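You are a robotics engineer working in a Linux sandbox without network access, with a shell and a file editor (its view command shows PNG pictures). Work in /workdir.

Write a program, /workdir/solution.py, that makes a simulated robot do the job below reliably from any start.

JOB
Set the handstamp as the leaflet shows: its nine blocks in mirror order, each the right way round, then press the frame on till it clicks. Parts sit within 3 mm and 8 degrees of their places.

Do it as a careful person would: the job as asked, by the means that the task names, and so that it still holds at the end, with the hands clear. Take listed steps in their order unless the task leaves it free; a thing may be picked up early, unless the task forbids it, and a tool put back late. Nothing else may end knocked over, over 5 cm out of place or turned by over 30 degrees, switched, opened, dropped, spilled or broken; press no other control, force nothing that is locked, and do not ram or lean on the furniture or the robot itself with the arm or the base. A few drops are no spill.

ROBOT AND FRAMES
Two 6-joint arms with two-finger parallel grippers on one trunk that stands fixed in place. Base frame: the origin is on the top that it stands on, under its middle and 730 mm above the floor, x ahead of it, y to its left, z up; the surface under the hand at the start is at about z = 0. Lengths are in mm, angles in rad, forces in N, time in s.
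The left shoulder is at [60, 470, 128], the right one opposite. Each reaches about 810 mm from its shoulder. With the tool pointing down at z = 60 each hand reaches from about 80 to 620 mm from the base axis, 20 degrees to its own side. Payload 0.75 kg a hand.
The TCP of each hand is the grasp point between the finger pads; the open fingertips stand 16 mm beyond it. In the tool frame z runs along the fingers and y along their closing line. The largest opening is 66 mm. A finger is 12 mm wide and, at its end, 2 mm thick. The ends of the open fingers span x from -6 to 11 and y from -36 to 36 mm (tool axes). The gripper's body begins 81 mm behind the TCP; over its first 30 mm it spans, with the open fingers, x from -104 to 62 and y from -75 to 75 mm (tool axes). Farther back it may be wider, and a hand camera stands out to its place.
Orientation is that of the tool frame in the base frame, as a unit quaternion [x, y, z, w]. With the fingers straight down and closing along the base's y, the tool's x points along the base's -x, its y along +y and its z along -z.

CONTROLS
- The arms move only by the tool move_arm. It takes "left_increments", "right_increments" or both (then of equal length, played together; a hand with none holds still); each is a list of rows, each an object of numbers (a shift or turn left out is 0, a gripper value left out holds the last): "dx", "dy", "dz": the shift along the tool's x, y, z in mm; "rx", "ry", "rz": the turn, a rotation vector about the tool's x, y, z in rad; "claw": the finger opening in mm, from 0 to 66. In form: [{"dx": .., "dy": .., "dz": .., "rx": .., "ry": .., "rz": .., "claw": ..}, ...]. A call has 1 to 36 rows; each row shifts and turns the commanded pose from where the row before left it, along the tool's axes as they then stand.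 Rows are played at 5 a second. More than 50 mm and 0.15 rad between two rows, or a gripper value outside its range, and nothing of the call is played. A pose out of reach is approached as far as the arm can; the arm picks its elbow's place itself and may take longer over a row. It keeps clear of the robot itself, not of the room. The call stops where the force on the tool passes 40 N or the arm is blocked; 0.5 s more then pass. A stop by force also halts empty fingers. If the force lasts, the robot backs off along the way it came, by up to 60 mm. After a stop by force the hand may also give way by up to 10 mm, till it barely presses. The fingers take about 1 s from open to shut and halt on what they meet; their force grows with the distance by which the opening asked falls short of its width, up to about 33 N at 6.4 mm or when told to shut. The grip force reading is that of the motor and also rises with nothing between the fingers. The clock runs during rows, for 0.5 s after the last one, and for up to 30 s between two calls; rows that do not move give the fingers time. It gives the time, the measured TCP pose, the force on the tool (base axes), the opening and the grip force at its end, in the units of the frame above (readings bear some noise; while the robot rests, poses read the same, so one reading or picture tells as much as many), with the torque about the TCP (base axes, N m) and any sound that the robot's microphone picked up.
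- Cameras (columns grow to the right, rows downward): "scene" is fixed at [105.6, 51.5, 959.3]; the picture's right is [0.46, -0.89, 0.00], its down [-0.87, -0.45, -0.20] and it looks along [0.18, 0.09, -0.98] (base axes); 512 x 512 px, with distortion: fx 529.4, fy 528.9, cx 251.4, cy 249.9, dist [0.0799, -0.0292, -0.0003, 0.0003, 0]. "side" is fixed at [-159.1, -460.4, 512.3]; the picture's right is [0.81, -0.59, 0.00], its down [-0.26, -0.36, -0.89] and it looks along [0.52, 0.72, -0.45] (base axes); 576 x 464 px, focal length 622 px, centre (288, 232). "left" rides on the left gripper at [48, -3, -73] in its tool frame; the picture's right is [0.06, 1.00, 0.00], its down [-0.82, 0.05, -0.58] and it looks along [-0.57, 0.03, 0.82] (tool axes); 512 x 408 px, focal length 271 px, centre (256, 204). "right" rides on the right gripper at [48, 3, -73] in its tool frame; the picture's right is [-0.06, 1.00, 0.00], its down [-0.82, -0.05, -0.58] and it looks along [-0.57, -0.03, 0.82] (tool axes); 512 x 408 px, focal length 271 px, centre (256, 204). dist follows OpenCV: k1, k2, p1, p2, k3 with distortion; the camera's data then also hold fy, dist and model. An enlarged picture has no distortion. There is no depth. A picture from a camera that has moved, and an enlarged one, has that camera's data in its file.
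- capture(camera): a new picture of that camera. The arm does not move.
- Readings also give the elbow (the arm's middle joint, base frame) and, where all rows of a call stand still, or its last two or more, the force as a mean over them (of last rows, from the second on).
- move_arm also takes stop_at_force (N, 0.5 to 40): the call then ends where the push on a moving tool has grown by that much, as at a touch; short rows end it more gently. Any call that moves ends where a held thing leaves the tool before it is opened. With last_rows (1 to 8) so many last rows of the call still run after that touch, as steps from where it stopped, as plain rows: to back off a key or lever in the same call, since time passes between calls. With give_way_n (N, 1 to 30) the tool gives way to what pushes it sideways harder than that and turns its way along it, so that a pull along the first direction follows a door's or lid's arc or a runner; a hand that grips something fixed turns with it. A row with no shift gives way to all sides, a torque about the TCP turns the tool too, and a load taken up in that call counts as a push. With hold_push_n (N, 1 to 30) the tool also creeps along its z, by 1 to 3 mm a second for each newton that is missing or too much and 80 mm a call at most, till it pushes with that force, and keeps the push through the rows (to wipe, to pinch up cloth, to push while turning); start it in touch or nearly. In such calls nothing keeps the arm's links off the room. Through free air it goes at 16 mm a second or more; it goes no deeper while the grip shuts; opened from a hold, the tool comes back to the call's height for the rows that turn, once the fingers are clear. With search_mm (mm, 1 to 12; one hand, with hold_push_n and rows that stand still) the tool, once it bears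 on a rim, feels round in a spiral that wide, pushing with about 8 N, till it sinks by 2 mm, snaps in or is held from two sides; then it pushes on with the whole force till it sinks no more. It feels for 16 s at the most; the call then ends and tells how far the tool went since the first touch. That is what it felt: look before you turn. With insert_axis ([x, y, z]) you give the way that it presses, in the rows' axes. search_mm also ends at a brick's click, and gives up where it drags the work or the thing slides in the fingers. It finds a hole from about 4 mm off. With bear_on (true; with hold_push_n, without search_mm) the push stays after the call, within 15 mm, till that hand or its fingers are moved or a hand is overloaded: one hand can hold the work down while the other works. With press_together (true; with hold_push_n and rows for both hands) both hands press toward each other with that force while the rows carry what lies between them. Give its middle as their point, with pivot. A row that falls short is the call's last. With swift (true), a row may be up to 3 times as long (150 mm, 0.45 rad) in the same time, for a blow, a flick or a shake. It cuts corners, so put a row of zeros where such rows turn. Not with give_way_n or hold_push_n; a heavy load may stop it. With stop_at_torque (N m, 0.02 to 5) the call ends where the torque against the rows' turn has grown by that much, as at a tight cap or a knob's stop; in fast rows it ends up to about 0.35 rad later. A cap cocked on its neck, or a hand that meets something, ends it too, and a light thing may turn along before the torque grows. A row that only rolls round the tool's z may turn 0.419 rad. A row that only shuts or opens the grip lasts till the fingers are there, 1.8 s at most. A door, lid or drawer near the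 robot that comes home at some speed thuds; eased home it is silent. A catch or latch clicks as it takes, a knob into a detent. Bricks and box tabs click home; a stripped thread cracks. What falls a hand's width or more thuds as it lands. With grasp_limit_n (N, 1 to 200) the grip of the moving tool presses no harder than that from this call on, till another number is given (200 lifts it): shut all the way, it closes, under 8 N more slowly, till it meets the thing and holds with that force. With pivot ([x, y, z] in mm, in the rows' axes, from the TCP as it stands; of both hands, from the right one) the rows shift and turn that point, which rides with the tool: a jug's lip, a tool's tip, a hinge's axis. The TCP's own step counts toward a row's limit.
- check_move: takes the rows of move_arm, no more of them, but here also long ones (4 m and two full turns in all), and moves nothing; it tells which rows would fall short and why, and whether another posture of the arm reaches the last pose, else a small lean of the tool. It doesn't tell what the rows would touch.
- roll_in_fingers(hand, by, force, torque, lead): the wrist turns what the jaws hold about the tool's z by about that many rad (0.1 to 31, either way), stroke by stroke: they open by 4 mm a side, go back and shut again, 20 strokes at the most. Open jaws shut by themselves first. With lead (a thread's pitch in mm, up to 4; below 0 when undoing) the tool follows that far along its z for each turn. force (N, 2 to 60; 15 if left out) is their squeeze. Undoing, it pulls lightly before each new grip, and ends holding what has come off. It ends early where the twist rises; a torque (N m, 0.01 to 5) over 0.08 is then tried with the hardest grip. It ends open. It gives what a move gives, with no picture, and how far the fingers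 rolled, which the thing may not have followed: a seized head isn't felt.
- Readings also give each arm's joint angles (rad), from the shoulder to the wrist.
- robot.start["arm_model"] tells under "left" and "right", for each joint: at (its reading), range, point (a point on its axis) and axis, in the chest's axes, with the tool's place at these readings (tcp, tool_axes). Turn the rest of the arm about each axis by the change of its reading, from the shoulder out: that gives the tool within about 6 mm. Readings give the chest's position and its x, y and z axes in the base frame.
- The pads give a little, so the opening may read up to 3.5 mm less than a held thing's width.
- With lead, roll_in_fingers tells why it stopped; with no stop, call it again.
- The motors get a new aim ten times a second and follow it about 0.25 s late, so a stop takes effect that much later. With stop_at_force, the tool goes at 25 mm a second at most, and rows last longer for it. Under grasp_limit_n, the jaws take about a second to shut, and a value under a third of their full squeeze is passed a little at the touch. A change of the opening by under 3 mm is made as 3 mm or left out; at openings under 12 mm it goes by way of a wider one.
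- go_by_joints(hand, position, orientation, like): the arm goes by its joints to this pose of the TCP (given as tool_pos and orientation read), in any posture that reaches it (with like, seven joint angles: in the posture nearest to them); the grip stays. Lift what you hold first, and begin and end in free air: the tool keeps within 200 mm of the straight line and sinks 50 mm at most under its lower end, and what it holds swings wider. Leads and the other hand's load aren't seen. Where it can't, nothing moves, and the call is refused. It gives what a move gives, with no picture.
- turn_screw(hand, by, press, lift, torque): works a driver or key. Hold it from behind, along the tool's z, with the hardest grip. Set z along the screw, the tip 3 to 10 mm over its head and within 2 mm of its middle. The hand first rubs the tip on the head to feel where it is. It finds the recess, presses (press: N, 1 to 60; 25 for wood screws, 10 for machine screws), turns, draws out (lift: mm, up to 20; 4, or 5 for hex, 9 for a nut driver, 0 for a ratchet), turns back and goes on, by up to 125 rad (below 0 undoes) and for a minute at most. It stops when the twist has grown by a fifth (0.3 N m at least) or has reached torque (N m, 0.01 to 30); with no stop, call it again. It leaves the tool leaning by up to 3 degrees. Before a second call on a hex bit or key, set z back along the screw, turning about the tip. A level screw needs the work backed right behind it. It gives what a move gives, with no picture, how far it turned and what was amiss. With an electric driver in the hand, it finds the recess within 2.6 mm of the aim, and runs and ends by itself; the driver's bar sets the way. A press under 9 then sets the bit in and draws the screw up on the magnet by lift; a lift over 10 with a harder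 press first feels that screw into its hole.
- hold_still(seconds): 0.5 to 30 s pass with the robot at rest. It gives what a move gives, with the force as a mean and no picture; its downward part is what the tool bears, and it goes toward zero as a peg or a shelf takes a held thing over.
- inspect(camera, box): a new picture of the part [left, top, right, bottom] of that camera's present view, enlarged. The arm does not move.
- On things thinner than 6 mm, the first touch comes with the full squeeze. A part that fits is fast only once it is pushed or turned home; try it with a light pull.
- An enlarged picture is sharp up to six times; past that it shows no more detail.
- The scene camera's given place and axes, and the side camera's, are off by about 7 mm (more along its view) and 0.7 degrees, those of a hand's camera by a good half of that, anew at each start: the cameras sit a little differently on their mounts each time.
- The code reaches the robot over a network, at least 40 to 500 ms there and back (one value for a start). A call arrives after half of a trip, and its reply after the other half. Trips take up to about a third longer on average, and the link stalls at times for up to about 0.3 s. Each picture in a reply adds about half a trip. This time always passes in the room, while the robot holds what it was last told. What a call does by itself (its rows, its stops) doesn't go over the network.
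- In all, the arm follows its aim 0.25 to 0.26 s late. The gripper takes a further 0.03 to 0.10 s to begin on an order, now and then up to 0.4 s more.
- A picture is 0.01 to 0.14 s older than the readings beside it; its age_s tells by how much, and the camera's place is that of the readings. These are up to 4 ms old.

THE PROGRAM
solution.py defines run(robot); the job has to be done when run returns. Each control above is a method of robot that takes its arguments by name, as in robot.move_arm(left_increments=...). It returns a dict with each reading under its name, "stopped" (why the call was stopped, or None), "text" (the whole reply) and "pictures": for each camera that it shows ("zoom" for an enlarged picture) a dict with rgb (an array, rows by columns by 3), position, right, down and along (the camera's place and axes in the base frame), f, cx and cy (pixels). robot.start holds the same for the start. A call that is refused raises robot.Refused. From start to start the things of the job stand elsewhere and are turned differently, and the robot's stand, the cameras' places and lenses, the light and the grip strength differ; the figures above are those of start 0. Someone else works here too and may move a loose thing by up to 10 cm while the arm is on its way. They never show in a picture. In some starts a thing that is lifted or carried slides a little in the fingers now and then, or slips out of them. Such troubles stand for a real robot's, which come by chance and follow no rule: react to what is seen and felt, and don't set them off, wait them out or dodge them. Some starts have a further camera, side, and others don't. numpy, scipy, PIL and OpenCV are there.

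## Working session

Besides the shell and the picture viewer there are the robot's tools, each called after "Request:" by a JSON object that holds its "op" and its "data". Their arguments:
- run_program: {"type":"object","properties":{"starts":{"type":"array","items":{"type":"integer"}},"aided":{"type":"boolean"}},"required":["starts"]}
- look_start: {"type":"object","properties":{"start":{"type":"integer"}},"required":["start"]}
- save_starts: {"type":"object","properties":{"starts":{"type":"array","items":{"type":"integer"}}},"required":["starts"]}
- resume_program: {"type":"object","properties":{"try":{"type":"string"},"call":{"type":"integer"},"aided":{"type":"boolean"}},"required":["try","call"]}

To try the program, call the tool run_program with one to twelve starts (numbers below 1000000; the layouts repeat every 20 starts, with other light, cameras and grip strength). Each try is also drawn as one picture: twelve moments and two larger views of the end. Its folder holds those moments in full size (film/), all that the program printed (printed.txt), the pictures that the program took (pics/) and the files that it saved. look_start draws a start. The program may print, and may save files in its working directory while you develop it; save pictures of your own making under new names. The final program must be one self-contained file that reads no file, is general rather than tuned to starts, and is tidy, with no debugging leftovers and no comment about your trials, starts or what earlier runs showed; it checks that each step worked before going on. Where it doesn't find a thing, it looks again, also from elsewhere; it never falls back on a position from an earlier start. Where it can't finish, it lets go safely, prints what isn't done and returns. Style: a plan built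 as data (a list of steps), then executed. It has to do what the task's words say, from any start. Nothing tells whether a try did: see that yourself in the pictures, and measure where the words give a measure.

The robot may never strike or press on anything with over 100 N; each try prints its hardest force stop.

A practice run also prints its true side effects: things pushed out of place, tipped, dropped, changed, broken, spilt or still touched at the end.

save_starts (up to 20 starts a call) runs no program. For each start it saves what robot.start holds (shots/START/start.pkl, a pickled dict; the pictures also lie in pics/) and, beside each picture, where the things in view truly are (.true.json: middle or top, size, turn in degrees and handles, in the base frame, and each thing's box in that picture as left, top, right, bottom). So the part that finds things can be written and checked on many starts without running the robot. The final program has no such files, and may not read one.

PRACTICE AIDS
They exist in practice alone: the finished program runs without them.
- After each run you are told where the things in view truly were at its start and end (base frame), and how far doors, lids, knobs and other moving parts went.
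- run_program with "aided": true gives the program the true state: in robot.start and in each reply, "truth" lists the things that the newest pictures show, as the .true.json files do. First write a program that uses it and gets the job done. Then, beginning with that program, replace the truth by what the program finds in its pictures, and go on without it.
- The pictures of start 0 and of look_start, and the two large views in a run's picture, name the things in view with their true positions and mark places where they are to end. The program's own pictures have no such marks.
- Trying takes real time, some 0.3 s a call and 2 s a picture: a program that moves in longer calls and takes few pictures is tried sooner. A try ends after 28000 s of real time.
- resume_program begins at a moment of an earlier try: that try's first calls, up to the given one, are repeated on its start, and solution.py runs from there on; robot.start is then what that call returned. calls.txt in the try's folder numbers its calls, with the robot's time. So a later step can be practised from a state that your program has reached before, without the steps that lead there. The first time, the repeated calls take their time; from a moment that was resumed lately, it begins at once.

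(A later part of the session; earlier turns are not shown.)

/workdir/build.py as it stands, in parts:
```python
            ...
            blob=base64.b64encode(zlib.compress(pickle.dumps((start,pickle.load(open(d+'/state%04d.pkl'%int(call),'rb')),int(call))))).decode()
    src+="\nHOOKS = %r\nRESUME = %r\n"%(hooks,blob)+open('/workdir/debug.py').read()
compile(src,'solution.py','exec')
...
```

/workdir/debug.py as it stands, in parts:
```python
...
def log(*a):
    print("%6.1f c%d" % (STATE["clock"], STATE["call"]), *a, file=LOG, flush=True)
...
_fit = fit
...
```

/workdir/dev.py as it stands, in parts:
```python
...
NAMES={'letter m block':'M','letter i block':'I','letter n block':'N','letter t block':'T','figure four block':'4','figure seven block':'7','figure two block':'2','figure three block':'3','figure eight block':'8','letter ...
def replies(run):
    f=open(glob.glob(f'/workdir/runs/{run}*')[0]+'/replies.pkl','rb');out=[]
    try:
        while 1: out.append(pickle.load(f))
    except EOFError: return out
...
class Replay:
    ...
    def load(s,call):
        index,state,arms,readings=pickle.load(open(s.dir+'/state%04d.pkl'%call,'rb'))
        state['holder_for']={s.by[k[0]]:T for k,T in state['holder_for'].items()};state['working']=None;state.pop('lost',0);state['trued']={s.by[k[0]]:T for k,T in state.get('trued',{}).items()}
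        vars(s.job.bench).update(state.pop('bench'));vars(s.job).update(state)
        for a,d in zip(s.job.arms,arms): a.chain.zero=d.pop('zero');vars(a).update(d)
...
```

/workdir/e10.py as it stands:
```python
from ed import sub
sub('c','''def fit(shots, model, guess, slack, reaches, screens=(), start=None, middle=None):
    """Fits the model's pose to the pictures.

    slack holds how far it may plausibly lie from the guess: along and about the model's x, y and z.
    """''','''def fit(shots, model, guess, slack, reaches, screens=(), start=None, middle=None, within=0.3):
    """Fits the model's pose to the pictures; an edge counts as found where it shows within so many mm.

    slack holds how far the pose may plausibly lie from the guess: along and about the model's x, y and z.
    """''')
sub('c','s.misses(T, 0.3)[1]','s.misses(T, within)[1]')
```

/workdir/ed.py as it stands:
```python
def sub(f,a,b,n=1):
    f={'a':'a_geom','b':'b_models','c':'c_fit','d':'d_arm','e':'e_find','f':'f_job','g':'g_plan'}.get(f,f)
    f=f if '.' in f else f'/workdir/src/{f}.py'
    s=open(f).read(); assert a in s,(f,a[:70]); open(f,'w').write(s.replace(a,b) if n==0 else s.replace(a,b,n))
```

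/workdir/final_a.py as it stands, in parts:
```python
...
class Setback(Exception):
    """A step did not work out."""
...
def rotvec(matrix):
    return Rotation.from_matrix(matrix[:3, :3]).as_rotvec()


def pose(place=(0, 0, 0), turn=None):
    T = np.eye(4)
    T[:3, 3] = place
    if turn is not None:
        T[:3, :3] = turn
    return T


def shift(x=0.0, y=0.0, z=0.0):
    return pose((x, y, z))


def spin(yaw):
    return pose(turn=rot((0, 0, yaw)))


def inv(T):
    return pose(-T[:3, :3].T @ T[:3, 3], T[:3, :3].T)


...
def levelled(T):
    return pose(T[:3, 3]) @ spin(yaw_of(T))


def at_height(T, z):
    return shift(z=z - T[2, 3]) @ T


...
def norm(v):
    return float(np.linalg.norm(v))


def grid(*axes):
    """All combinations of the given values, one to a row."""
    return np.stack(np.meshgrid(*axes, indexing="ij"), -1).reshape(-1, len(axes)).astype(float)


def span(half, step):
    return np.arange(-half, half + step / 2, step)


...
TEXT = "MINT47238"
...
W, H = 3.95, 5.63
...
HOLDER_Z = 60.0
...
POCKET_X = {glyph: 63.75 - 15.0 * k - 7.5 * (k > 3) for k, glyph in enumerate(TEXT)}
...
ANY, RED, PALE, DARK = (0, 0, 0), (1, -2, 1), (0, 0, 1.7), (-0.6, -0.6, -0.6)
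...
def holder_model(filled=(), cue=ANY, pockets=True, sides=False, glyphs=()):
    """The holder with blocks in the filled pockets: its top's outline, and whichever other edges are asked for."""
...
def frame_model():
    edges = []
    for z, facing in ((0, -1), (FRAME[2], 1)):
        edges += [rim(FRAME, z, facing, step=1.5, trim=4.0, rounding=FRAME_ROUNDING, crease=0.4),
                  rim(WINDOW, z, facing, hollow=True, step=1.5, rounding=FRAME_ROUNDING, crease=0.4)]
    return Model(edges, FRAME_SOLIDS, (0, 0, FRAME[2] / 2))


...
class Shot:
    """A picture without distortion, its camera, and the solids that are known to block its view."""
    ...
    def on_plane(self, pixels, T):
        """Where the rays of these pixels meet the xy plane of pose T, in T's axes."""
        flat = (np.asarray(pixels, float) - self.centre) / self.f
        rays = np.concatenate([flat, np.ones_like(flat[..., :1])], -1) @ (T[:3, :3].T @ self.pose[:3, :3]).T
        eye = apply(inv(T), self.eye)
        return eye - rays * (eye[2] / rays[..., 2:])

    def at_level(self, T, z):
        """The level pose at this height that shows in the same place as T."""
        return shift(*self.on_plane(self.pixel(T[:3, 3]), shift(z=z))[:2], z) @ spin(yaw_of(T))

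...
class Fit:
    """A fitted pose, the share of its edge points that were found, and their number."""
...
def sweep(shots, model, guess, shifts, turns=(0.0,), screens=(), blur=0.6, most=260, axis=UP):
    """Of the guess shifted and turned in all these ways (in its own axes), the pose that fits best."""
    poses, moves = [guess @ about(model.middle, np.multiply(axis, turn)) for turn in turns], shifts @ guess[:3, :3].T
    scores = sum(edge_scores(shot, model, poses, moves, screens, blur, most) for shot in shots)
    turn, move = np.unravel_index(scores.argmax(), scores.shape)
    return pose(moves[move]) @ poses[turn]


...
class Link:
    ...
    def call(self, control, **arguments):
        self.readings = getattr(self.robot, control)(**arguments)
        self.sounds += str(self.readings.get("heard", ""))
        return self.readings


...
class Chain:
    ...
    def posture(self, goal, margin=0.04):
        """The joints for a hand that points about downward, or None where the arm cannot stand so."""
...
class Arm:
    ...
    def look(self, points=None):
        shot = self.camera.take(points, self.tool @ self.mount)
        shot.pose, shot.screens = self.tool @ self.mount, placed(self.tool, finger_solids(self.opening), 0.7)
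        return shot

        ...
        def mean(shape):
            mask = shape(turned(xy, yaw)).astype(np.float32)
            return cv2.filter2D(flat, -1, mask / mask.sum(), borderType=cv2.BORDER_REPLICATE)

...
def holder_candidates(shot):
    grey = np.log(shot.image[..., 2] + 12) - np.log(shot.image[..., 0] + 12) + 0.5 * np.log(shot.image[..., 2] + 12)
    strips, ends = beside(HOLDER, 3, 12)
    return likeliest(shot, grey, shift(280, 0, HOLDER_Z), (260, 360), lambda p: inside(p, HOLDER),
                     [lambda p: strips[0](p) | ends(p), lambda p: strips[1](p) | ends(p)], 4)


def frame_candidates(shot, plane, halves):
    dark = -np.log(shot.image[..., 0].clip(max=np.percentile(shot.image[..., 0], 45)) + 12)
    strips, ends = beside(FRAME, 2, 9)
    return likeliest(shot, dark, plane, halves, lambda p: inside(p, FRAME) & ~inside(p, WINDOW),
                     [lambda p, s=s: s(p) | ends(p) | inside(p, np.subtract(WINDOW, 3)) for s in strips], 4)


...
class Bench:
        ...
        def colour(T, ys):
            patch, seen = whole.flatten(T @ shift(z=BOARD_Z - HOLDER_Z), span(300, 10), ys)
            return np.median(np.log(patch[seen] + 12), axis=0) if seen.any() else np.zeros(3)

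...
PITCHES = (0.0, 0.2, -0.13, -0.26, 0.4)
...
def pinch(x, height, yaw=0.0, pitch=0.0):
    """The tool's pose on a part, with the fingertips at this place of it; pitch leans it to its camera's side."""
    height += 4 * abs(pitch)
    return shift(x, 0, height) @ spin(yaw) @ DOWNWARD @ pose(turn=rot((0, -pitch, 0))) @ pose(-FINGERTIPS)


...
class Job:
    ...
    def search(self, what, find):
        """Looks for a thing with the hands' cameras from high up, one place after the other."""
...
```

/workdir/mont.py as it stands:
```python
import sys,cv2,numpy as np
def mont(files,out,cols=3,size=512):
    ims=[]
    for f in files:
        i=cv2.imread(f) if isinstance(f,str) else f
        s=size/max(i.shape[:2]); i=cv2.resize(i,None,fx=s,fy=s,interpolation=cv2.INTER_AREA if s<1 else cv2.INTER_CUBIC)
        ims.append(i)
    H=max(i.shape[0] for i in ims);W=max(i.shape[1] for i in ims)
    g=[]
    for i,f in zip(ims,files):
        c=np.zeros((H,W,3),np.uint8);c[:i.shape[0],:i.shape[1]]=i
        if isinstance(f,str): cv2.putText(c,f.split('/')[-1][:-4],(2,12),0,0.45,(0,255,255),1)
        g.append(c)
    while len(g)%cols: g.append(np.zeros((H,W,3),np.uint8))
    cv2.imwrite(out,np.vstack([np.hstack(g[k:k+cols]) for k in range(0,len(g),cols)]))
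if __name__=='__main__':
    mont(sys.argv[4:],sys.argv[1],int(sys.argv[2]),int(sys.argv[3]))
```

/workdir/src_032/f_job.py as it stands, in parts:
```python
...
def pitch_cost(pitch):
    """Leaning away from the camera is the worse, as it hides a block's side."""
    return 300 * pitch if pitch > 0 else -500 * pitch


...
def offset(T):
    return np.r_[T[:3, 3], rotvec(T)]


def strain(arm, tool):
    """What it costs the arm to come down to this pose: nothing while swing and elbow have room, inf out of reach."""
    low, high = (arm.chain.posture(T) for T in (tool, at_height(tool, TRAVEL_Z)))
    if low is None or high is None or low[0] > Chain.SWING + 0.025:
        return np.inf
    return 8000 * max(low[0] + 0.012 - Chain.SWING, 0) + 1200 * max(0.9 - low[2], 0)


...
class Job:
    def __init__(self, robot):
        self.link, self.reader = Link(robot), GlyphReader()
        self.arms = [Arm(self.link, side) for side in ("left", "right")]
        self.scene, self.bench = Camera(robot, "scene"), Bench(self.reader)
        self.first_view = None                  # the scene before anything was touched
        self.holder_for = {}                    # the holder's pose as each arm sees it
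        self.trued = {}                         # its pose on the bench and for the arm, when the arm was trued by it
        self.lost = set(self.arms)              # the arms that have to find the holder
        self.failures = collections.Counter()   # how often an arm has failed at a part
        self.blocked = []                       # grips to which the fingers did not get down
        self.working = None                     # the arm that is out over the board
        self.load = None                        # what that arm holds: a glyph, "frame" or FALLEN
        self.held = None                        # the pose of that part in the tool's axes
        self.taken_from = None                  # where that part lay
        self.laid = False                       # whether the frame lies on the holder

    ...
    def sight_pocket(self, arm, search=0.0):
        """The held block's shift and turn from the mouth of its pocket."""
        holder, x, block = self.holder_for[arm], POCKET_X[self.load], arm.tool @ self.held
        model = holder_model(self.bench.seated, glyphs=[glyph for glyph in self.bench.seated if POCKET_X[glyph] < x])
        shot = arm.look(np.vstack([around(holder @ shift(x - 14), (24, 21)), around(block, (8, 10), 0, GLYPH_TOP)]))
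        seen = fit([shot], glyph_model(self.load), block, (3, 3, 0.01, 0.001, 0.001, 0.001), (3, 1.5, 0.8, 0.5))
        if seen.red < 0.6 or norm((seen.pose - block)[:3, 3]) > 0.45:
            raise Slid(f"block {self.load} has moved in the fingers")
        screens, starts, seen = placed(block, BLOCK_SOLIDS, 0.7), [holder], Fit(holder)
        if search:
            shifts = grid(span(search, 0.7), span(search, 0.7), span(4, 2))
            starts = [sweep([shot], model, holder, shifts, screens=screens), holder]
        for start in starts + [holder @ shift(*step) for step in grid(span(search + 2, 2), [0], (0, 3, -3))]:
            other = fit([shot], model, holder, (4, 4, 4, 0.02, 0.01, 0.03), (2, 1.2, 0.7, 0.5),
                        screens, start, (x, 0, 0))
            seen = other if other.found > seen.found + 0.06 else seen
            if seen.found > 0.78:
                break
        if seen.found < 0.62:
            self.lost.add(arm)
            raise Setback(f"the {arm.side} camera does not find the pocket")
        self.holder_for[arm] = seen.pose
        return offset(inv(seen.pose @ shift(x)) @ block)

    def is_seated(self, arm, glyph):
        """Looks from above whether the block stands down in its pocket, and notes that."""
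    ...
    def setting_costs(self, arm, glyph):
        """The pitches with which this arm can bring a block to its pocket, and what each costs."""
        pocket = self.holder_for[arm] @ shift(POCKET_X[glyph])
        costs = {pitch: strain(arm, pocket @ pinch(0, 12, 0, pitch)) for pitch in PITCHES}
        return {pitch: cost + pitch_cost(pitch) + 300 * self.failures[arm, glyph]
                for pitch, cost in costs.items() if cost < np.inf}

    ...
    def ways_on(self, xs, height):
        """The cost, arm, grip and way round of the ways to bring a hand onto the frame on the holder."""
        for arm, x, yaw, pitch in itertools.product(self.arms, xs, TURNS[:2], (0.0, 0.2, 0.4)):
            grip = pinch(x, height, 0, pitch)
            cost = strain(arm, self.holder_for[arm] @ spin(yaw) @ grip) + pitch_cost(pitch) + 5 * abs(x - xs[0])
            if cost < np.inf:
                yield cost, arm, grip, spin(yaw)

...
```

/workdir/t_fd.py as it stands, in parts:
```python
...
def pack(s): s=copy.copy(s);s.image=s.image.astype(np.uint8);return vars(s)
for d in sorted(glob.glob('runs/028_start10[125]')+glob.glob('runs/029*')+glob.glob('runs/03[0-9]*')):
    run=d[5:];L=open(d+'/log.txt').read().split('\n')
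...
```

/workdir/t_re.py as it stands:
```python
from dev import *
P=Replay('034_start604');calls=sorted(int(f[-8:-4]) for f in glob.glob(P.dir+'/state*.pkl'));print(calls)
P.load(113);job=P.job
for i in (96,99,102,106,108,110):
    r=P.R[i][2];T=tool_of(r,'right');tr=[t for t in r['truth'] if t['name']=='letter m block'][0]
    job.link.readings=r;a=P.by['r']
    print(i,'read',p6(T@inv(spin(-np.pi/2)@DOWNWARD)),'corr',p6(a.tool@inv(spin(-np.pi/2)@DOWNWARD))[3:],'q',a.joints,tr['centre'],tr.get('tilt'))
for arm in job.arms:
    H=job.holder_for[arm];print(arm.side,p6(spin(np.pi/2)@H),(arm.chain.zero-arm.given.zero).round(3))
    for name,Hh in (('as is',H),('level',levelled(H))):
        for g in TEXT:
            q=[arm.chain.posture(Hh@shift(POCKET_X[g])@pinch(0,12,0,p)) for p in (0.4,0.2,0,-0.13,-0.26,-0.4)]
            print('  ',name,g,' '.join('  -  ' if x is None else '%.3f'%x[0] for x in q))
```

```bash
cd /workdir && python3 t_re.py | head -8; cat > t_drift.py <<'EOF'
from dev import *
for d in sorted(glob.glob('runs/027*')+glob.glob('runs/032*')+['runs/034_start604','runs/034_start1006']):
    rows={'left':[],'right':[]};hx=None
    for f in sorted(glob.glob(d+'/state*.pkl')):
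        index,state,arms,readings=pickle.load(open(f,'rb'))
        for k,T in state['holder_for'].items():
            r=np.degrees(rotvec(inv(levelled(T))@T))[:2];hx=T[0,3]
            if not rows[k] or norm(r-rows[k][-1])>1e-6: rows[k].append(r)
    print(d[5:],round(hx),' | '.join(k[0]+' '+' '.join('%.1f'%r[0] for r in v) for k,v in rows.items()))
EOF
python3 t_drift.py
```

```text
[0, 7, 23, 45, 113, 116, 131, 146, 161, 176]
96 read [170.8  -80.1  130.7   12.91  -4.3    3.74] corr [15.88 -0.27  0.02] q [ 1.3   0.05  1.86 -0.    0.99  2.8 ] [168.0, -73.0, 118.0] 2
99 read [168.2  -80.6  105.6   13.57  -5.61   3.58] corr [16.45 -1.72 -0.58] q [ 1.31  0.07  1.93 -0.03  0.89  2.84] [166.0, -73.0, 92.0] 3
102 read [169.1  -84.5   88.1   13.42  -5.94   4.15] corr [16.18 -2.25 -0.27] q [ 1.31  0.09  1.97 -0.04  0.83  2.83] [167.0, -76.0, 75.0] 4
106 read [170.4  -82.5   88.7   13.65  -6.83   3.98] corr [16.43 -3.05 -0.43] q [ 1.31  0.09  1.97 -0.06  0.82  2.85] [169.0, -75.0, 75.0] 4
108 read [170.6  -82.2   80.7   13.66  -6.83   3.9 ] corr [16.41 -3.13 -0.63] q [ 1.31  0.1   1.98 -0.06  0.8   2.85] [169.0, -74.0, 67.0] 4
110 read [170.7  -82.    78.5   13.83  -6.83   3.9 ] corr [16.52 -3.21 -0.64] q [ 1.31  0.11  1.99 -0.06  0.79  2.85] [169.0, -74.0, 65.0] 4
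left [ 10.8  159.08  60.1    0.71  -0.27  -0.04] [ 0.   -0.    0.   -0.07 -0.    0.  ]
027_start140 284 l -1.2 0.6 1.8 1.9 1.9 1.9 0.5 | r 0.5 2.2 1.2 3.6 0.1 -1.0
027_start141 285 l -0.6 1.6 1.5 1.4 | r 0.4 -0.4 -0.6 -0.9 -0.4 -1.0 -1.9 -2.3 -2.2
027_start142 202 l 0.9 -0.4 -1.1 -1.1 -1.3 -0.6 | r -0.6 2.4 3.4 3.0 3.0 3.2 3.2 3.1
027_start143 215 l 0.1 0.4 -0.1 -0.8 0.4 0.6 | r 0.4 -0.1 -0.3 -0.2 -2.3 -1.7 -1.8
027_start144 170 l 0.2 0.6 0.7 0.7 1.2 1.4 0.0 0.1 0.1 | r 0.6 4.9 3.9 7.2
027_start145 235 l -0.7 -1.2 0.8 -1.9 -1.0 1.6 | r 0.2 0.0 0.2 -0.2 -0.9 -0.9 -0.8
027_start146 274 l -0.3 -0.7 -0.5 -0.5 1.1 1.0 | r 0.7 -2.9 -5.2 -2.0 -3.4 -3.7 -0.0 -0.0 -0.1
027_start147 219 l -0.2 1.1 0.5 0.7 0.8 1.8 | r 0.0 1.5 1.5 1.5 1.2 1.2 1.0
027_start148 277 l -0.4 1.1 0.6 0.9 1.4 | r 0.3 -1.1 -1.5 -1.9 -0.5 -3.1 -5.2 -4.9
027_start149 220 l -0.2 1.1 0.5 0.7 1.7 1.5 0.4 0.1 | r -0.0 0.8 0.2 0.6 -1.9
027_start150 216 l 0.1 -0.1 -0.1 -0.5 0.1 -0.0 | r 0.3 -0.1 -0.1 -0.7 -2.2 -1.6 -1.8
027_start151 236 l -0.7 1.1 2.4 1.9 3.1 2.5 | r 0.4 -2.5 -2.6 -2.4 -2.8 -2.7 -3.0
032_start152 236 l -0.7 2.4 2.6 1.0 1.8 2.0 | r 0.1 0.4 0.3 0.2 -0.9 -0.9 -1.0
032_start153 253 l 0.5 0.5 0.8 | r -0.1 -0.1 -0.9 -0.8 -0.7 -0.6 -1.7 -2.4 -1.6 -1.5
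032_start154 223 l 0.2 0.1 0.1 -0.3 -0.2 0.6 -0.5 -0.7 | r -0.9 3.0 3.6 3.4 3.0
032_start155 221 l 0.1 1.0 -0.3 -0.7 0.7 0.7 | r -0.6 3.2 3.5 3.1 1.5 1.6 1.5
032_start156 267 l 0.3 -0.5 -1.0 -0.0 -0.2 | r 0.8 -1.2 -3.1 -1.8 -1.8 -1.9 -3.8 -3.8
032_start157 268 l 0.0 0.7 0.3 -0.8 0.2 0.6 0.3 0.1 | r 0.6 -1.0 -1.2 0.0 -2.4
032_start158 238 l -1.0 3.1 3.0 3.4 4.4 5.5 2.4 2.1 | r 0.8 -0.9 -1.5 -1.4 -1.6
032_start159 167 l -0.0 -2.3 -2.3 -2.2 -2.8 -2.0 | r 0.1 -1.5 -2.0 0.6 1.1 -0.5 -1.0
032_start160 285 l -1.2 1.8 2.5 1.9 2.6 2.6 1.6 | r 0.5 2.5 1.8 3.0 0.7 -0.1
032_start161 283 l -0.7 1.4 1.2 1.6 | r -0.6 3.2 2.7 3.2 2.6 2.5 2.6 2.1 2.3
034_start1006 275 l -0.3 0.7 0.9 -0.3 0.6 1.2 | r 0.4 -0.9 -2.1 -1.2 -1.8 -2.0 -2.1
034_start604 159 l 0.7 | r 0.8 5.8
```

```bash
cd /workdir && cat hooks.py | head -60; grep -n "sight_pocket" runs/034_start1006/log.txt | head -12; for d in runs/02[5-9]* runs/03[014]*; do python3 - <<EOF
import pickle,sys
try:
    f=open('$d/replies.pkl','rb');r=pickle.load(f)[2]
    print('$d', 'aided' if r.get('truth') else '')
except Exception as e: print('$d','-')
EOF
done | grep aided | tr '\n' ' '
```

```text
for n in ("set_block", "pick", "put_down", "seat_block", "lay_frame", "press_frame", "let_go", "check_row", "prepare", "true_arms"): wrap_method(Job, n, before=True)
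def o6(v): return v * np.repeat([1, 57.3], 3)
wrap_method(Arm, "find_fingers", lambda s, r: (bool(r), p6(s.mount)[:3]))
wrap_method(Job, "sight_holder", lambda s, r, arm: p6(spin(np.pi/2) @ s.holder_for[arm]))
wrap_method(Bench, "take_stock", lambda s, r, *a: "H %s seated %s | %s | F %s" % (p6(s.holder)[[0, 1, 5]], "".join(g for g in TEXT if g in s.seated), " ".join("%s%s" % (g, p6(T)[[0, 1, 5]].round().astype(int).tolist()) for g, T in s.blocks.items()), None if s.frame is None else p6(s.frame)[[0, 1, 5]]))
wrap_method(Job, "sight_block", lambda s, r, g, arm, guess, reach: "d %s tip %s" % (p6(inv(guess) @ r)[[0, 1, 2, 5]], p6(inv(r) @ arm.tool @ inv(pinch(0, 0)))))
wrap_method(Job, "sight_frame", lambda s, r, arm, guess, reach: "d %s tip %s" % (p6(inv(guess) @ r)[[0, 1, 2, 5]], p6(inv(r) @ arm.tool @ inv(pinch(0, 0)))))
wrap_method(Job, "gauge", lambda s, r, *a: "held %s" % p6(inv(s.held) @ inv(pinch(0, 0))))
wrap_method(Job, "sight_pocket", lambda s, r, arm, *a: "off %s H %s" % (o6(r), p6(spin(np.pi/2) @ s.holder_for[arm] @ shift(POCKET_X[s.load]))))
wrap_method(Job, "sight_row", lambda s, r, arm, *a: "H %s" % p6(spin(np.pi/2) @ s.holder_for[arm]))
wrap_method(Job, "sight_window", lambda s, r, arm, *a: "OFF %s held %s" % (o6(r), p6(inv(s.held) @ inv(pinch(0, 0)))))
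wrap_method(Job, "plan_block", lambda s, r, g: "%s %s %s clear %.1f" % (r[0].side, p6(r[2] @ inv(pinch(0, 0)))[[2, 4, 5]], r[3], s.clearance(g, r[1] @ r[2], width_in(r[2]) + 8)))
wrap_method(Job, "plan_frame", lambda s, r: "%s %s %s %s" % (r[0].side, p6(r[1] @ inv(pinch(0, 0)))[[0, 4]], p6(r[2])[5], p6(r[3])[5]))
wrap_method(Job, "free_spot", lambda s, r, *a: p6(r)[[0, 1, 5]])
wrap_method(Arm, "grip", lambda s, r, *a: (s.opening, s.reading("finger_force")))
wrap_method(Arm, "approach", lambda s, r, goal, *a: "miss %s" % o6(gap(goal, s.tool)))
wrap_method(Arm, "sink", lambda s, r, *a: "%s F %s" % (s.tool[:3, 3], s.reading("ft_force")))
wrap_method(Arm, "true_up", lambda s, r, seen, known: "seen %s zero %s" % (p6(inv(known) @ seen), (1000 * (s.chain.zero - s.given.zero)).round()))
wrap_method(Job, "fit_holder", lambda s, r, arm, g, *a: (STATE.update(fits=[]), "%.2f %s" % (r.found, p6(inv(g) @ r.pose)))[1])
wrap_method(Job, "search", lambda s, r, *a: p6(r)[[0, 1, 2, 5]], True)
wrap_method(Job, "sight_fallen", lambda s, r, arm, guess, reach: (STATE.update(fits=STATE["fits"][-1:]), "d %s tip %s" % (p6(inv(guess) @ r), p6(inv(r) @ arm.tool @ inv(pinch(0, 0)))))[1])
wrap_method(Bench, "find_fallen", lambda s, r, *a: (STATE.update(fits=[]), None if r is None else p6(r))[1], True)
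wrap_method(Job, "plan_fallen", lambda s, r, *a: "%s %s" % (r[0].side, p6(r[1] @ inv(pinch(0, 0)))))
wrap_method(Job, "stand_up", None, True)
32:  96.5 c62   sight_pocket l 6 off [-2.96 -1.09 44.48 -0.46 -0.83  0.01] H [116.5  276.28  57.73   0.1    1.19   0.32] t_pocket:0.81/0.81/66 t_pocket:0.89/0.00/213
36: 100.9 c65   sight_pocket l 3 off [ 0.86  1.32 16.88  0.14  0.76  0.01] H [116.81 275.88  57.78   0.01   0.57   0.28] t_pocket:0.89/0.89/72 t_pocket:0.74/0.00/181 t_pocket:0.90/0.00/224
42: 109.2 c70   sight_pocket l 0 off [-0.06  1.91  1.67 -0.12  0.52  0.03] H [116.75 275.41  57.75   0.27  -0.19   0.27] t_pocket:0.88/0.88/71 t_pocket:0.95/0.00/230
46: 113.6 c73   sight_pocket l 0 off [-0.17 -0.42  2.26 -0.45  0.39  0.  ] H [116.84 275.36  57.95   0.4   -0.41   0.15] t_pocket:0.89/0.89/72 t_pocket:0.94/0.00/218
49: 115.8 c75   sight_pocket l 0 off [ 0.26  0.25 -3.09 -0.6   0.32  0.09] H [116.78 275.29  58.02   0.69  -0.6    0.09] t_pocket:0.88/0.88/71 t_pocket:0.92/0.00/205
69: 168.9 c96   sight_pocket r 6 off [-1.95  0.71 47.66  0.94  0.19 -0.15] H [103.61 257.02  59.23  -0.59   0.07   0.31] t_pocket:1.00/1.00/62 t_pocket:0.92/0.00/262
73: 173.3 c99   sight_pocket r 3 off [-0.27 -0.59 20.79  0.21  0.07  0.01] H [104.22 257.81  59.12  -0.8   -0.03   0.19] t_pocket:1.00/1.00/62 t_pocket:0.86/0.00/209
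77: 177.7 c102 SETBACK sight_pocket block I has moved in the fingers t_pocket:0.95/0.95/59
82: 185.2 c108   sight_pocket r 6 off [ 1.2  -0.17 46.14  0.6  -0.3  -0.01] H [103.73 257.03  59.15  -1.35   0.1    0.28] t_pocket:1.00/1.00/62 t_pocket:0.94/0.00/265
86: 189.7 c111   sight_pocket r 3 off [-0.43 -0.83 19.43 -0.12  0.01  0.04] H [104.03 257.97  59.2   -1.26   0.06   0.18] t_pocket:1.00/1.00/62 t_pocket:0.88/0.00/214
90: 194.1 c114   sight_pocket r 0 off [-0.63 -0.3   4.01  0.25  0.49  0.28] H [104.29 258.19  58.95  -1.56  -0.3    0.11] t_pocket:1.00/1.00/62 t_pocket:0.90/0.00/190
94: 198.5 c117   sight_pocket r 0 off [ 0.42  0.18  2.22 -0.4   0.36 -0.06] H [104.33 258.51  58.98  -1.16  -0.67   0.15] t_pocket:1.00/1.00/62 t_pocket:0.95/0.00/200
runs/028_start100 aided runs/028_start101 aided runs/028_start102 aided runs/028_start105 aided runs/029_start100 aided runs/029_start101 aided runs/029_start105 aided runs/029_start107 aided runs/029_start112 aided runs/029_start116 aided runs/030_start100 aided runs/030_start103 aided runs/030_start105 aided runs/030_start107 aided runs/030_start112 aided runs/030_start116 aided runs/031_start100 aided runs/031_start103 aided runs/031_start105 aided runs/031_start107 aided runs/034_start1006 aided runs/034_start6011 aided runs/034_start604 aided 
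```

```bash
cd /workdir && cat > t_drift2.py <<'EOF'
from dev import *
import re,multiprocessing as mp
def one(d):
    out=[];R=replies(d[5:]);first=min(int(f[-8:-4]) for f in glob.glob(d+'/state*.pkl'))
    H0={};g=None
    for l in open(d+'/log.txt'):
        m=re.search(r'sight_holder (\w) \[(.*?)\]',l)
        if m: H0[m[1]]=np.array(m[2].split(),float)
        m=re.search(r'> seat_block \w (\w)',l)
        if m: g=m[1]
        m=re.search(r'c(\d+) +sight_pocket (\w) (\d) off \[(.*?)\] H \[(.*?)\]',l)
        if m and m[2] in H0:
            c=int(m[1]);off=np.array(m[4].split(),float);H=np.array(m[5].split(),float)
            if not 0.5<off[2]<8: continue
            tr=[t for t in R[c-first][2].get('truth',()) if NAMES.get(t['name'])==g]
            if tr: out.append((d[5:],g,m[2],tr[0].get('tilt',0),off[3],off[4],H[3],H0[m[2]][3],H[4],H0[m[2]][4]))
    return out
ds=sorted(glob.glob('runs/028*')+glob.glob('runs/029*')+glob.glob('runs/03[014]*'))
with mp.Pool(4) as p: O=sum(p.map(one,ds),[])
last={}
for o in O: last[o[:3]]=o
A=np.array([o[3:] for o in last.values()])
t,o3,o4,h,h0,p,p0=A.T
for k in (0,0.25,0.5,0.75,1):
    e=np.hypot(o3+k*(h-h0),o4);e2=np.hypot(o3+k*(h-h0),o4+k*(p-p0));e3=np.hypot(o3+k*(h),o4)
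    print(k,len(t),np.sqrt(np.mean((e-t)**2)).round(2),np.sqrt(np.mean((e2-t)**2)).round(2),np.sqrt(np.mean((e3-t)**2)).round(2))
for o in last.values():
    if abs(o[6]-o[7])>2 or o[3]>2: print(o[:4],np.round(o[4:],1))
EOF
python3 t_drift2.py
```

```text
0 41 1.17 1.17 1.17
0.25 41 1.25 1.31 1.26
0.5 41 1.28 1.3 1.23
0.75 41 1.38 1.37 1.23
1 41 1.66 1.65 1.32
('028_start105', 'M', 'l', 2) [-0.7  0.5  1.5 -1.2 -1.8 -0.5]
('029_start105', 'M', 'l', 1) [-1.5 -0.8  2.3 -1.2  0.1 -0.4]
('030_start100', 'M', 'l', 3) [-0.1  0.1 -0.1 -1.3 -0.6 -0.4]
('030_start100', 'I', 'l', 1) [ 0.   0.4  1.6 -1.3 -1.4 -0.4]
('030_start100', 'N', 'l', 0) [-1.   0.2  3.3 -1.3 -0.5 -0.4]
('030_start105', 'M', 'l', 1) [-0.   0.4  1.9 -1.2 -1.8 -0.4]
('030_start105', 'I', 'r', 3) [ 0.6  0.2 -1.6  0.5 -1.3 -0.2]
('030_start105', 'N', 'l', 0) [ 0.   0.2  2.6 -1.2 -0.9 -0.4]
('030_start112', 'M', 'l', 0) [-0.1  0.1  1.7 -0.6 -0.6 -0.1]
('031_start100', 'N', 'l', 1) [-0.2 -0.1  1.2 -0.9 -0.5 -0.4]
('031_start105', 'M', 'l', 1) [-0.5 -0.8  2.5 -1.2 -0.  -0.4]
('031_start105', 'I', 'r', 4) [ 0.6  0.4 -1.   0.6 -1.1 -0.2]
('031_start105', 'N', 'l', 1) [ 0.1  0.4  3.2 -1.2 -1.3 -0.4]
('031_start105', 'T', 'l', 1) [ 0.1  0.5  3.1 -1.2 -1.4 -0.4]
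('031_start105', '4', 'r', 3) [ 0.5  0.5 -2.4  0.6 -2.  -0.2]
('034_start1006', 'N', 'r', 0) [ 0.1  0.4 -2.2  0.4 -0.1  0. ]
('034_start1006', '8', 'r', 1) [ 0.  -0.  -1.7  0.4 -1.   0. ]
('034_start604', 'M', 'r', 4) [-1.7 -0.4  5.4  0.8  0.7 -0.3]
```

```bash
cd /workdir && cat > t_marg.py <<'EOF'
from dev import *
for d in sorted(glob.glob('runs/02[2-9]*')+glob.glob('runs/03[0-24]*')):
    s=int(d.split('start')[1])
    if s%20 not in (4,19): continue
    try:
        P=Replay(d[5:])
        calls=sorted(int(f[-8:-4]) for f in glob.glob(P.dir+'/state*.pkl'))
    except Exception as e: print(d,e);continue
    for c in (calls[3],calls[min(8,len(calls)-1)]):
        P.load(c);job=P.job;out=[]
        for g in TEXT:
            q=[arm.chain.posture(levelled(job.holder_for[arm])@shift(POCKET_X[g])@pinch(0,12,0,p)) for p in PITCHES for arm in job.arms if arm in job.holder_for]
            out.append(min([x[0] for x in q if x is not None],default=9))
        print(d[5:],c,[round(T[0,3]) for T in job.holder_for.values()],' '.join('%.3f'%x for x in out))
EOF
python3 t_marg.py
```

```text
024_start104 43 [] 9.000 9.000 9.000 9.000 9.000 9.000 9.000 9.000 9.000
024_start104 204 [155, 162] 1.318 1.326 1.334 1.325 1.311 1.300 1.289 1.277 1.264
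024_start119 43 [175, 165] 1.241 1.254 1.267 1.278 1.294 1.300 1.289 1.278 1.265
024_start119 214 [177, 169] 1.240 1.253 1.265 1.277 1.292 1.293 1.282 1.270 1.258
025_start104 53 [159, 167] 1.298 1.309 1.319 1.323 1.309 1.300 1.289 1.277 1.265
025_start104 248 [164, 167] 1.288 1.299 1.309 1.318 1.309 1.300 1.289 1.277 1.265
027_start144 44 [163, 170] 1.290 1.301 1.311 1.313 1.298 1.288 1.276 1.264 1.250
027_start144 286 [165, 169] 1.287 1.298 1.308 1.314 1.299 1.288 1.276 1.263 1.250
032_start159 45 [169, 166] 1.251 1.265 1.278 1.289 1.306 1.303 1.294 1.283 1.271
032_start159 208 [172, 169] 1.245 1.259 1.271 1.283 1.299 1.298 1.288 1.278 1.266
034_start604 45 [161, 159] 1.294 1.305 1.316 1.325 1.330 1.320 1.310 1.299 1.288
034_start604 161 [165, 159] 1.287 1.298 1.308 1.317 1.330 1.320 1.310 1.299 1.288
```

```bash
cd /workdir && cat >> e10.py <<'EOF'
sub('debug.py','def fit(shots, model, guess, slack, reaches, screens=(), start=None, middle=None):\n    F = _fit(shots, model, guess, slack, reaches, screens, start, middle)',
 'def fit(shots, model, guess, slack, reaches, screens=(), start=None, middle=None, within=0.3):\n    F = _fit(shots, model, guess, slack, reaches, screens, start, middle, within)')
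sub('f','pocket = self.holder_for[arm] @ shift(POCKET_X[glyph])\n        costs','pocket = levelled(self.holder_for[arm]) @ shift(POCKET_X[glyph])\n        costs')
sub('f','''            cost = strain(arm, self.holder_for[arm] @ spin(yaw) @ grip) + pitch_cost(pitch) + 5 * abs(x - xs[0])
            if cost < np.inf:
                yield cost, arm, grip, spin(yaw)''','''            cost = strain(arm, levelled(self.holder_for[arm]) @ spin(yaw) @ grip)
            if cost < np.inf:
                yield cost + pitch_cost(pitch) + 5 * abs(x - xs[0]), arm, grip, spin(yaw)''')
sub('f','''        self.holder_for[arm] = seen.pose
        return offset(inv(seen.pose @ shift(x)) @ block)''','''        self.holder_for[arm] = seen.pose
        if abs(seen.pose[2, 1]) > 0.07:
            self.lost.add(arm)
        return offset(inv(seen.pose @ shift(x)) @ block)''')
sub('f','# the arms that have to find the holder','# the arms that have to find the holder, or to which it seems to lean')
EOF
PYTHONPATH=. python3 e10.py && grep -n "lost" src/f_job.py
cat > t_hs2.py <<'EOF'
from dev import *
import multiprocessing as mp
def one(d):
    try: f=open(d+'/replies.pkl','rb')
    except Exception: return d,[]
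    R=[]
    try:
        for _ in range(40): R.append(pickle.load(f))
    except EOFError: pass
    S=[Shot(r['pictures']['zoom']) for n,kw,r in R if n=='inspect' and kw['camera']=='scene']
    W=[i for i,s in enumerate(S) if s.f<700]
    if len(W)<2: return d,[]
    whole,shot=S[W[1]],S[W[1]+1]
    model=holder_model((),PALE,pockets=False);out=[]
    C=holder_candidates(whole)
    for k,guess in enumerate(C):
        s=shot if k==0 else whole
        rough=sweep([s],model,guess,grid(span(8,1),span(5,1),(-20,0,20)),span(.04,.02))
        out.append([(round(F.found,2),F.count) for F in (fit([s],model,rough,(4,4,15,.01,.01,.04),(2,1.2,.8),within=w) for w in (0.3,0.7))])
    # frame
    fo=[]
    fm=frame_model()
    for i in W[2:]:
        if i+1<len(S) and S[i+1].f>1000 and i==W[-1]:
            s=S[i+1];c=s.on_plane(s.size/2,shift(z=10))
            G=frame_candidates(S[i],shift(c[0],c[1],18.5),(30,30))[0];G=at_height(G,10)
            rough=sweep([s],fm,G,grid(span(12,1),span(6,1),[0]),span(.06,.02))
            fo=[(round(F.found,2),F.count) for F in (fit([s],fm,rough,(4,4,3,.005,.005,.04),(2,1.2,.8),within=w) for w in (0.3,0.5))]
    return d,out,fo
ds=sorted(glob.glob('runs/027*')+glob.glob('runs/032*')+glob.glob('runs/034*')+glob.glob('runs/031*'))
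with mp.Pool(4) as p:
    for r in p.imap(one,ds): print(str(r).replace('np.float64',''))
EOF
python3 t_hs2.py
```

```text
80:        self.lost = set(self.arms)              # the arms that have to find the holder, or to which it seems to lean
158:        self.lost.add(arm)
175:        self.lost.discard(arm)
265:            self.lost.add(arm)
269:            self.lost.add(arm)
296:            self.lost.add(arm)
573:            elif arm in self.lost or norm((self.trued[arm][0] - self.bench.holder)[:3]) > 3:
('runs/027_start140', [[(0.0, 0), (0.0, 0)], [((0.8), 227), ((0.8), 227)], [((0.77), 219), ((0.77), 219)], [((0.69), 196), ((0.69), 196)]], [((0.2), 143), ((0.29), 206)])
('runs/027_start141', [[(0.0, 0), (0.0, 0)], [((0.75), 214), ((0.75), 214)], [((0.77), 218), ((0.77), 218)], [((0.72), 204), ((0.72), 204)]], [((0.78), 557), ((0.85), 609)])
('runs/027_start142', [[(0.0, 0), (0.0, 0)], [((0.75), 212), ((0.75), 212)], [((0.76), 216), ((0.76), 216)], [((0.81), 230), ((0.81), 230)]], [((0.83), 584), ((0.84), 590)])
('runs/027_start143', [[(0.0, 0), (0.0, 0)], [((0.49), 138), ((0.49), 138)], [((0.5), 142), ((0.5), 142)], [((0.77), 220), ((0.77), 220)]], [((0.97), 677), ((0.98), 687)])
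('runs/027_start144', [[(0.0, 0), (0.0, 0)], [((0.74), 210), ((0.74), 210)], [((0.76), 216), ((0.76), 216)], [((0.65), 184), ((0.65), 184)]], [((0.27), 188), ((0.4), 279)])
('runs/027_start145', [[(0.0, 0), (0.0, 0)], [((0.8), 228), ((0.8), 228)], [((0.71), 201), ((0.71), 201)], [((0.76), 216), ((0.76), 216)]], [((1.0), 714), ((1.0), 715)])
('runs/027_start146', [[(0.0, 0), (0.0, 0)], [((0.5), 143), ((0.5), 143)], [((0.71), 202), ((0.71), 202)], [((0.8), 227), ((0.8), 227)]], [((0.75), 533), ((0.79), 567)])
('runs/027_start147', [[(0.0, 0), (0.0, 0)], [((0.76), 216), ((0.76), 216)], [((0.39), 112), ((0.39), 112)], [((0.69), 197), ((0.69), 197)]], [((0.73), 521), ((0.75), 536)])
('runs/027_start148', [[(0.0, 0), (0.0, 0)], [((0.4), 114), ((0.4), 114)], [((0.49), 138), ((0.49), 138)], [((0.79), 225), ((0.79), 225)]], [((0.19), 136), ((0.33), 232)])
('runs/027_start149', [[(0.0, 0), (0.0, 0)], [((0.68), 193), ((0.68), 193)], [((0.73), 206), ((0.73), 206)], [((0.66), 188), ((0.66), 188)]], [((0.18), 128), ((0.3), 209)])
('runs/027_start150', [[(0.0, 0), (0.0, 0)], [((0.78), 222), ((0.78), 222)], [((0.79), 225), ((0.79), 225)], [((0.78), 221), ((0.78), 221)]], [((0.24), 169), ((0.38), 269)])
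('runs/027_start151', [[(0.0, 0), (0.0, 0)], [((0.65), 184), ((0.65), 184)], [((0.75), 212), ((0.75), 212)], [((0.67), 189), ((0.67), 189)]], [((0.83), 591), ((0.87), 623)])
('runs/031_start100', [[((0.99), 282), ((1.0), 284)], [((0.63), 178), ((0.63), 178)], [((0.42), 120), ((0.42), 120)], [((0.75), 212), ((0.75), 212)]], [((0.26), 171), ((0.37), 243)])
('runs/031_start103', [[((1.0), 284), ((1.0), 284)], [((0.76), 217), ((0.76), 217)], [((0.66), 187), ((0.66), 187)], [((0.81), 230), ((0.81), 230)]], [((0.97), 685), ((1.0), 702)])
('runs/031_start105', [[((0.99), 282), ((1.0), 283)], [((0.45), 127), ((0.45), 127)], [((0.79), 225), ((0.79), 225)], [((0.85), 240), ((0.85), 240)]], [((0.81), 578), ((0.84), 600)])
('runs/031_start107', [[((1.0), 284), ((1.0), 284)], [((0.65), 184), ((0.65), 184)], [((0.77), 219), ((0.77), 219)], [((0.7), 200), ((0.7), 200)]], [((0.22), 159), ((0.32), 232)])
('runs/032_start152', [[((1.0), 284), ((1.0), 284)], [((0.82), 232), ((0.82), 232)], [((0.81), 231), ((0.81), 231)], [((0.76), 217), ((0.76), 217)]], [((1.0), 696), ((1.0), 696)])
('runs/032_start153', [[((1.0), 284), ((1.0), 284)], [((0.78), 222), ((0.78), 222)], [((0.74), 210), ((0.74), 210)], [((0.63), 178), ((0.63), 178)]], [((0.96), 674), ((0.98), 689)])
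('runs/032_start154', [[((1.0), 284), ((1.0), 284)], [((0.79), 223), ((0.79), 223)], [((0.78), 221), ((0.78), 221)], [((0.64), 181), ((0.64), 181)]], [((0.45), 322), ((0.62), 443)])
('runs/032_start155', [[((1.0), 284), ((1.0), 284)], [((0.8), 228), ((0.8), 228)], [((0.77), 218), ((0.77), 218)], [((0.72), 205), ((0.72), 205)]], [((0.88), 625), ((0.92), 657)])
('runs/032_start156', [[((1.0), 284), ((1.0), 284)], [((0.71), 202), ((0.71), 202)], [((0.45), 127), ((0.45), 127)], [((0.71), 201), ((0.71), 201)]], [((0.82), 567), ((0.86), 600)])
('runs/032_start157', [[((0.99), 282), ((1.0), 284)], [((0.8), 226), ((0.8), 226)], [((0.74), 211), ((0.74), 211)], [((0.72), 205), ((0.72), 205)]], [((0.88), 631), ((0.91), 654)])
('runs/032_start158', [[((1.0), 284), ((1.0), 284)], [((0.58), 165), ((0.58), 165)], [((0.75), 214), ((0.75), 214)], [((0.76), 217), ((0.76), 217)]], [((0.95), 677), ((0.98), 698)])
('runs/032_start159', [[((1.0), 284), ((1.0), 284)], [((0.83), 236), ((0.83), 236)], [((0.84), 239), ((0.84), 239)], [((0.76), 217), ((0.76), 217)]], [((0.82), 585), ((0.83), 590)])
('runs/032_start160', [[((1.0), 284), ((1.0), 284)], [((0.77), 219), ((0.77), 219)], [((0.77), 218), ((0.77), 218)], [((0.7), 200), ((0.7), 200)]], [((0.27), 180), ((0.34), 227)])
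('runs/032_start161', [[((1.0), 284), ((1.0), 284)], [((0.42), 119), ((0.42), 119)], [((0.53), 151), ((0.53), 151)], [((0.76), 217), ((0.76), 217)]], [((0.92), 660), ((0.95), 679)])
('runs/034_start1006', [[((1.0), 284), ((1.0), 284)], [((0.74), 209), ((0.74), 209)], [((0.77), 218), ((0.77), 218)], [((0.71), 201), ((0.71), 201)]], [((0.78), 551), ((0.8), 560)])
('runs/034_start6011', [[((0.61), 173), ((1.0), 284)], [((0.78), 222), ((0.78), 222)], [((0.8), 227), ((0.8), 227)], [((0.58), 166), ((0.58), 166)]], [((0.05), 32), ((0.07), 52)])
('runs/034_start604', [[((1.0), 283), ((1.0), 284)], [((0.77), 218), ((0.77), 218)], [((0.74), 211), ((0.74), 211)], [((0.66), 187), ((0.66), 187)]], [((0.98), 704), ((0.99), 709)])
```

```bash
cd /workdir && for d in runs/027* runs/032* runs/034*; do echo "$d $(grep -m1 take_stock $d/log.txt | grep -o 'nd_frame:[0-9./]*' | tr '\n' ' ')"; done; grep -n "search\|SETBACK\|take_stock" runs/034_start6011/log.txt | cut -c1-260 | head -20
```

```text
runs/027_start140 nd_frame:0.90/0.00/628 
runs/027_start141 nd_frame:0.95/0.00/678 
runs/027_start142 nd_frame:0.99/0.00/697 
runs/027_start143 nd_frame:0.97/0.00/677 
runs/027_start144 nd_frame:0.98/0.00/692 
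runs/027_start145 nd_frame:1.00/0.00/714 
runs/027_start146 nd_frame:0.94/0.00/675 
runs/027_start147 nd_frame:0.93/0.00/664 
runs/027_start148 nd_frame:0.87/0.00/614 
runs/027_start149 nd_frame:0.97/0.00/684 
runs/027_start150 nd_frame:0.97/0.00/675 
runs/027_start151 nd_frame:0.97/0.00/691 
runs/032_start152 nd_frame:1.00/0.00/696 
runs/032_start153 nd_frame:0.96/0.00/674 
runs/032_start154 nd_frame:0.98/0.00/702 
runs/032_start155 nd_frame:0.94/0.00/669 
runs/032_start156 nd_frame:0.97/0.00/682 
runs/032_start157 nd_frame:1.00/0.00/714 
runs/032_start158 nd_frame:0.95/0.00/677 
runs/032_start159 nd_frame:1.00/0.00/714 
runs/032_start160 nd_frame:0.93/0.00/646 
runs/032_start161 nd_frame:0.93/0.00/668 
runs/034_start1006 nd_frame:0.98/0.00/688 
runs/034_start6011 nd_frame:0.85/0.00/592 
runs/034_start604 nd_frame:0.98/0.00/704 
4:  13.3 c12 > search the holder
5:  51.4 c29   search the holder [222.27   2.22  60.   -84.87] d_holder:0.61/0.00/173 d_holder:0.72/0.00/204 d_holder:0.73/0.00/207 d_holder:0.58/0.00/164 d_holder:0.88/0.00/21 d_holder:0.98/0.00/132 d_holder:0.07/0.00/16 d_holder:0.07/0.00/11 d_holder:0.49/0.
6:  59.0 c44   take_stock H [222.27   2.22 -84.87] seated  | A[206, 242, -75] 2[295, 309, 35] 3[257, 98, 35] T[207, 188, -100] 7[221, 101, -25] M[301, 136, 75] 8[232, -230, 65] 4[272, -221, -80] N[222, -134, 85] I[334, -124, 35] K[272, -275, -95] 6[207, -275, 
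22: 124.8 c69 SETBACK pick the part is not where it was 
25: 133.3 c75 > search the holder
26: 171.1 c92   search the holder [233.07  10.92  60.   -85.43] d_holder:0.61/0.00/173 d_holder:0.72/0.00/204 d_holder:0.74/0.00/210 d_holder:0.58/0.00/164 d_holder:0.12/0.00/18 d_holder:0.12/0.00/21 d_holder:0.10/0.00/14 d_holder:0.07/0.00/12 d_holder:0.66/0.
27: 179.0 c107   take_stock H [233.07  10.92 -85.43] seated  | A[207, 242, -75] 2[295, 309, 40] 3[258, 98, 35] T[206, 187, -100] 7[222, 101, -25] 4[272, -221, -80] N[222, -134, 85] 8[232, -230, 65] I[335, -124, 40] K[272, -275, -95] 6[207, -276, -85] | F [382.
42: 241.5 c131 > search block M
43: 247.5 c143   search block M [307.51 173.67  10.    79.57] 
84: 329.2 c181 SETBACK pick the part is not where it was 
87: 333.9 c188 > search the holder
88: 372.0 c205   search the holder [248.89  21.89  60.   -85.79] d_holder:0.62/0.00/175 d_holder:0.76/0.00/216 d_holder:0.72/0.00/204 d_holder:0.58/0.00/164 d_holder:0.26/0.00/39 d_holder:0.20/0.00/31 d_holder:0.77/0.00/115 d_holder:0.08/0.00/17 d_holder:0.72/
89: 379.9 c220   take_stock H [248.89  21.89 -85.79] seated  | 3[254, 92, 34] A[207, 242, -76] 2[295, 309, 39] T[207, 187, -101] 7[221, 101, -26] M[223, -83, -91] N[222, -134, 84] 8[232, -231, 64] 4[272, -221, -81] K[272, -275, -96] 6[207, -275, -86] | F [382.
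104: 452.9 c248 SETBACK sight_block block M is not where it was 
105: 455.6 c251 SETBACK sight_block block M is not where it was 
106: 458.3 c254 SETBACK sight_block block M is not where it was 
107: 458.3 c254 SETBACK pick the part is not where it was 
110: 468.8 c261 > search the holder
111: 506.7 c278   search the holder [257.35  31.39  60.   -86.14] d_holder:0.61/0.00/174 d_holder:0.76/0.00/216 d_holder:0.72/0.00/205 d_holder:0.58/0.00/166 d_holder:0.13/0.00/19 d_holder:0.18/0.00/28 d_holder:0.09/0.00/17 d_holder:0.14/0.00/21 d_holder:0.66/
112: 514.4 c293   take_stock H [257.35  31.39 -86.14] seated  | 3[254, 92, 39] A[207, 242, -76] 2[295, 309, 39] T[207, 187, -101] 7[222, 101, -26] N[222, -134, 84] I[334, -124, 39] 8[232, -230, 64] 4[272, -221, -81] K[272, -275, -96] 6[207, -275, -81] | F [382
```

```bash
cd /workdir && cat > e11.py <<'EOF'
from ed import sub
sub('e','''        model, whole = holder_model(self.seated, PALE, pockets=False), look()
''','''        model, whole, best = holder_model(self.seated, PALE, pockets=False), look(), Fit(None, 0.85)
''')
sub('e','''            seen = fit([shot], model, rough, (4, 4, 15, 0.01, 0.01, 0.04), (2, 1.2, 0.8))
            if seen.found > 0.8 and seen.count > 150:
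                # The board reaches far out behind the holder only; in doubt, the holder faces the robot.
                T = shot.at_level(seen.pose, HOLDER_Z)
                return min((T, T @ spin(np.pi)), key=lambda way: norm(
                    colour(way, np.arange(75, 166, 10)) - colour(way, span(45, 5))) - 0.2 * way[0, 1])
        return None
''','''            seen = fit([shot], model, rough, (4, 4, 15, 0.01, 0.01, 0.04), (2, 1.2, 0.8), within=0.7)
            if seen.found > best.found and seen.count > 150:
                best = Fit(shot.at_level(seen.pose, HOLDER_Z), seen.found)
            if best.found > 0.95:
                break
        if best.pose is None:
            return None
        # The board reaches far out behind the holder only; in doubt, the holder faces the robot.
        return min((best.pose, best.pose @ spin(np.pi)), key=lambda way: norm(
            colour(way, np.arange(75, 166, 10)) - colour(way, span(45, 5))) - 0.2 * way[0, 1])
''')
sub('e','''            seen = fit([shot], model, rough, (4, 4, 3, 0.005, 0.005, 0.04), (2, 1.2, 0.8))
            if seen.found > 0.7 and''','''            seen = fit([shot], model, rough, (4, 4, 3, 0.005, 0.005, 0.04), (2, 1.2, 0.8), within=0.5)
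            if seen.found > 0.73 and''')
EOF
PYTHONPATH=. python3 e11.py && python3 build.py && cat build.py && awk 'length>120' src/*.py
```

```text
import glob,sys,pickle,zlib,base64,numpy as np
src="\n\n".join(open(f).read().strip("\n")+"\n" for f in sorted(glob.glob('/workdir/src/*.py')))
if 'final' not in sys.argv:
    hooks=open('/workdir/hooks.py').read()+"".join(open(f).read() for f in sys.argv[1:] if f.endswith('.py'))
    blob=''
    for a in sys.argv[1:]:
        if ':' in a:
            run,call=a.split(':');d=glob.glob(f'/workdir/runs/{run}*')[0]
            start=pickle.load(open(d+'/replies.pkl','rb'))[2]
            for p in start['pictures'].values(): p['rgb']=np.zeros_like(p['rgb'])
            blob=base64.b64encode(zlib.compress(pickle.dumps((start,pickle.load(open(d+'/state%04d.pkl'%int(call),'rb')),int(call))))).decode()
    src+="\nHOOKS = %r\nRESUME = %r\n"%(hooks,blob)+open('/workdir/debug.py').read()
compile(src,'solution.py','exec')
open('/workdir/solution.py','w').write(src)
```

```bash
cd /workdir && cat > e12.py <<'EOF'
from ed import sub
sub('d','''        self.command = shift(z=lift) @ self.tool_as_read
        self.link.call("go_by_joints", hand=self.side, position=self.command[:3, 3].tolist(),
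                       orientation=Rotation.from_matrix(self.command[:3, :3]).as_quat().tolist())
''','''        for higher in (0, 2, 5, 10):
            self.command = shift(z=lift + higher) @ self.tool_as_read
            with contextlib.suppress(self.link.robot.Refused):
                self.link.call("go_by_joints", hand=self.side, position=self.command[:3, 3].tolist(),
                               orientation=Rotation.from_matrix(self.command[:3, :3]).as_quat().tolist())
                return
        raise Setback(f"the {self.side} arm takes no new aim")
''')
EOF
PYTHONPATH=. python3 e12.py && python3 build.py
```

```text
(no output)
```

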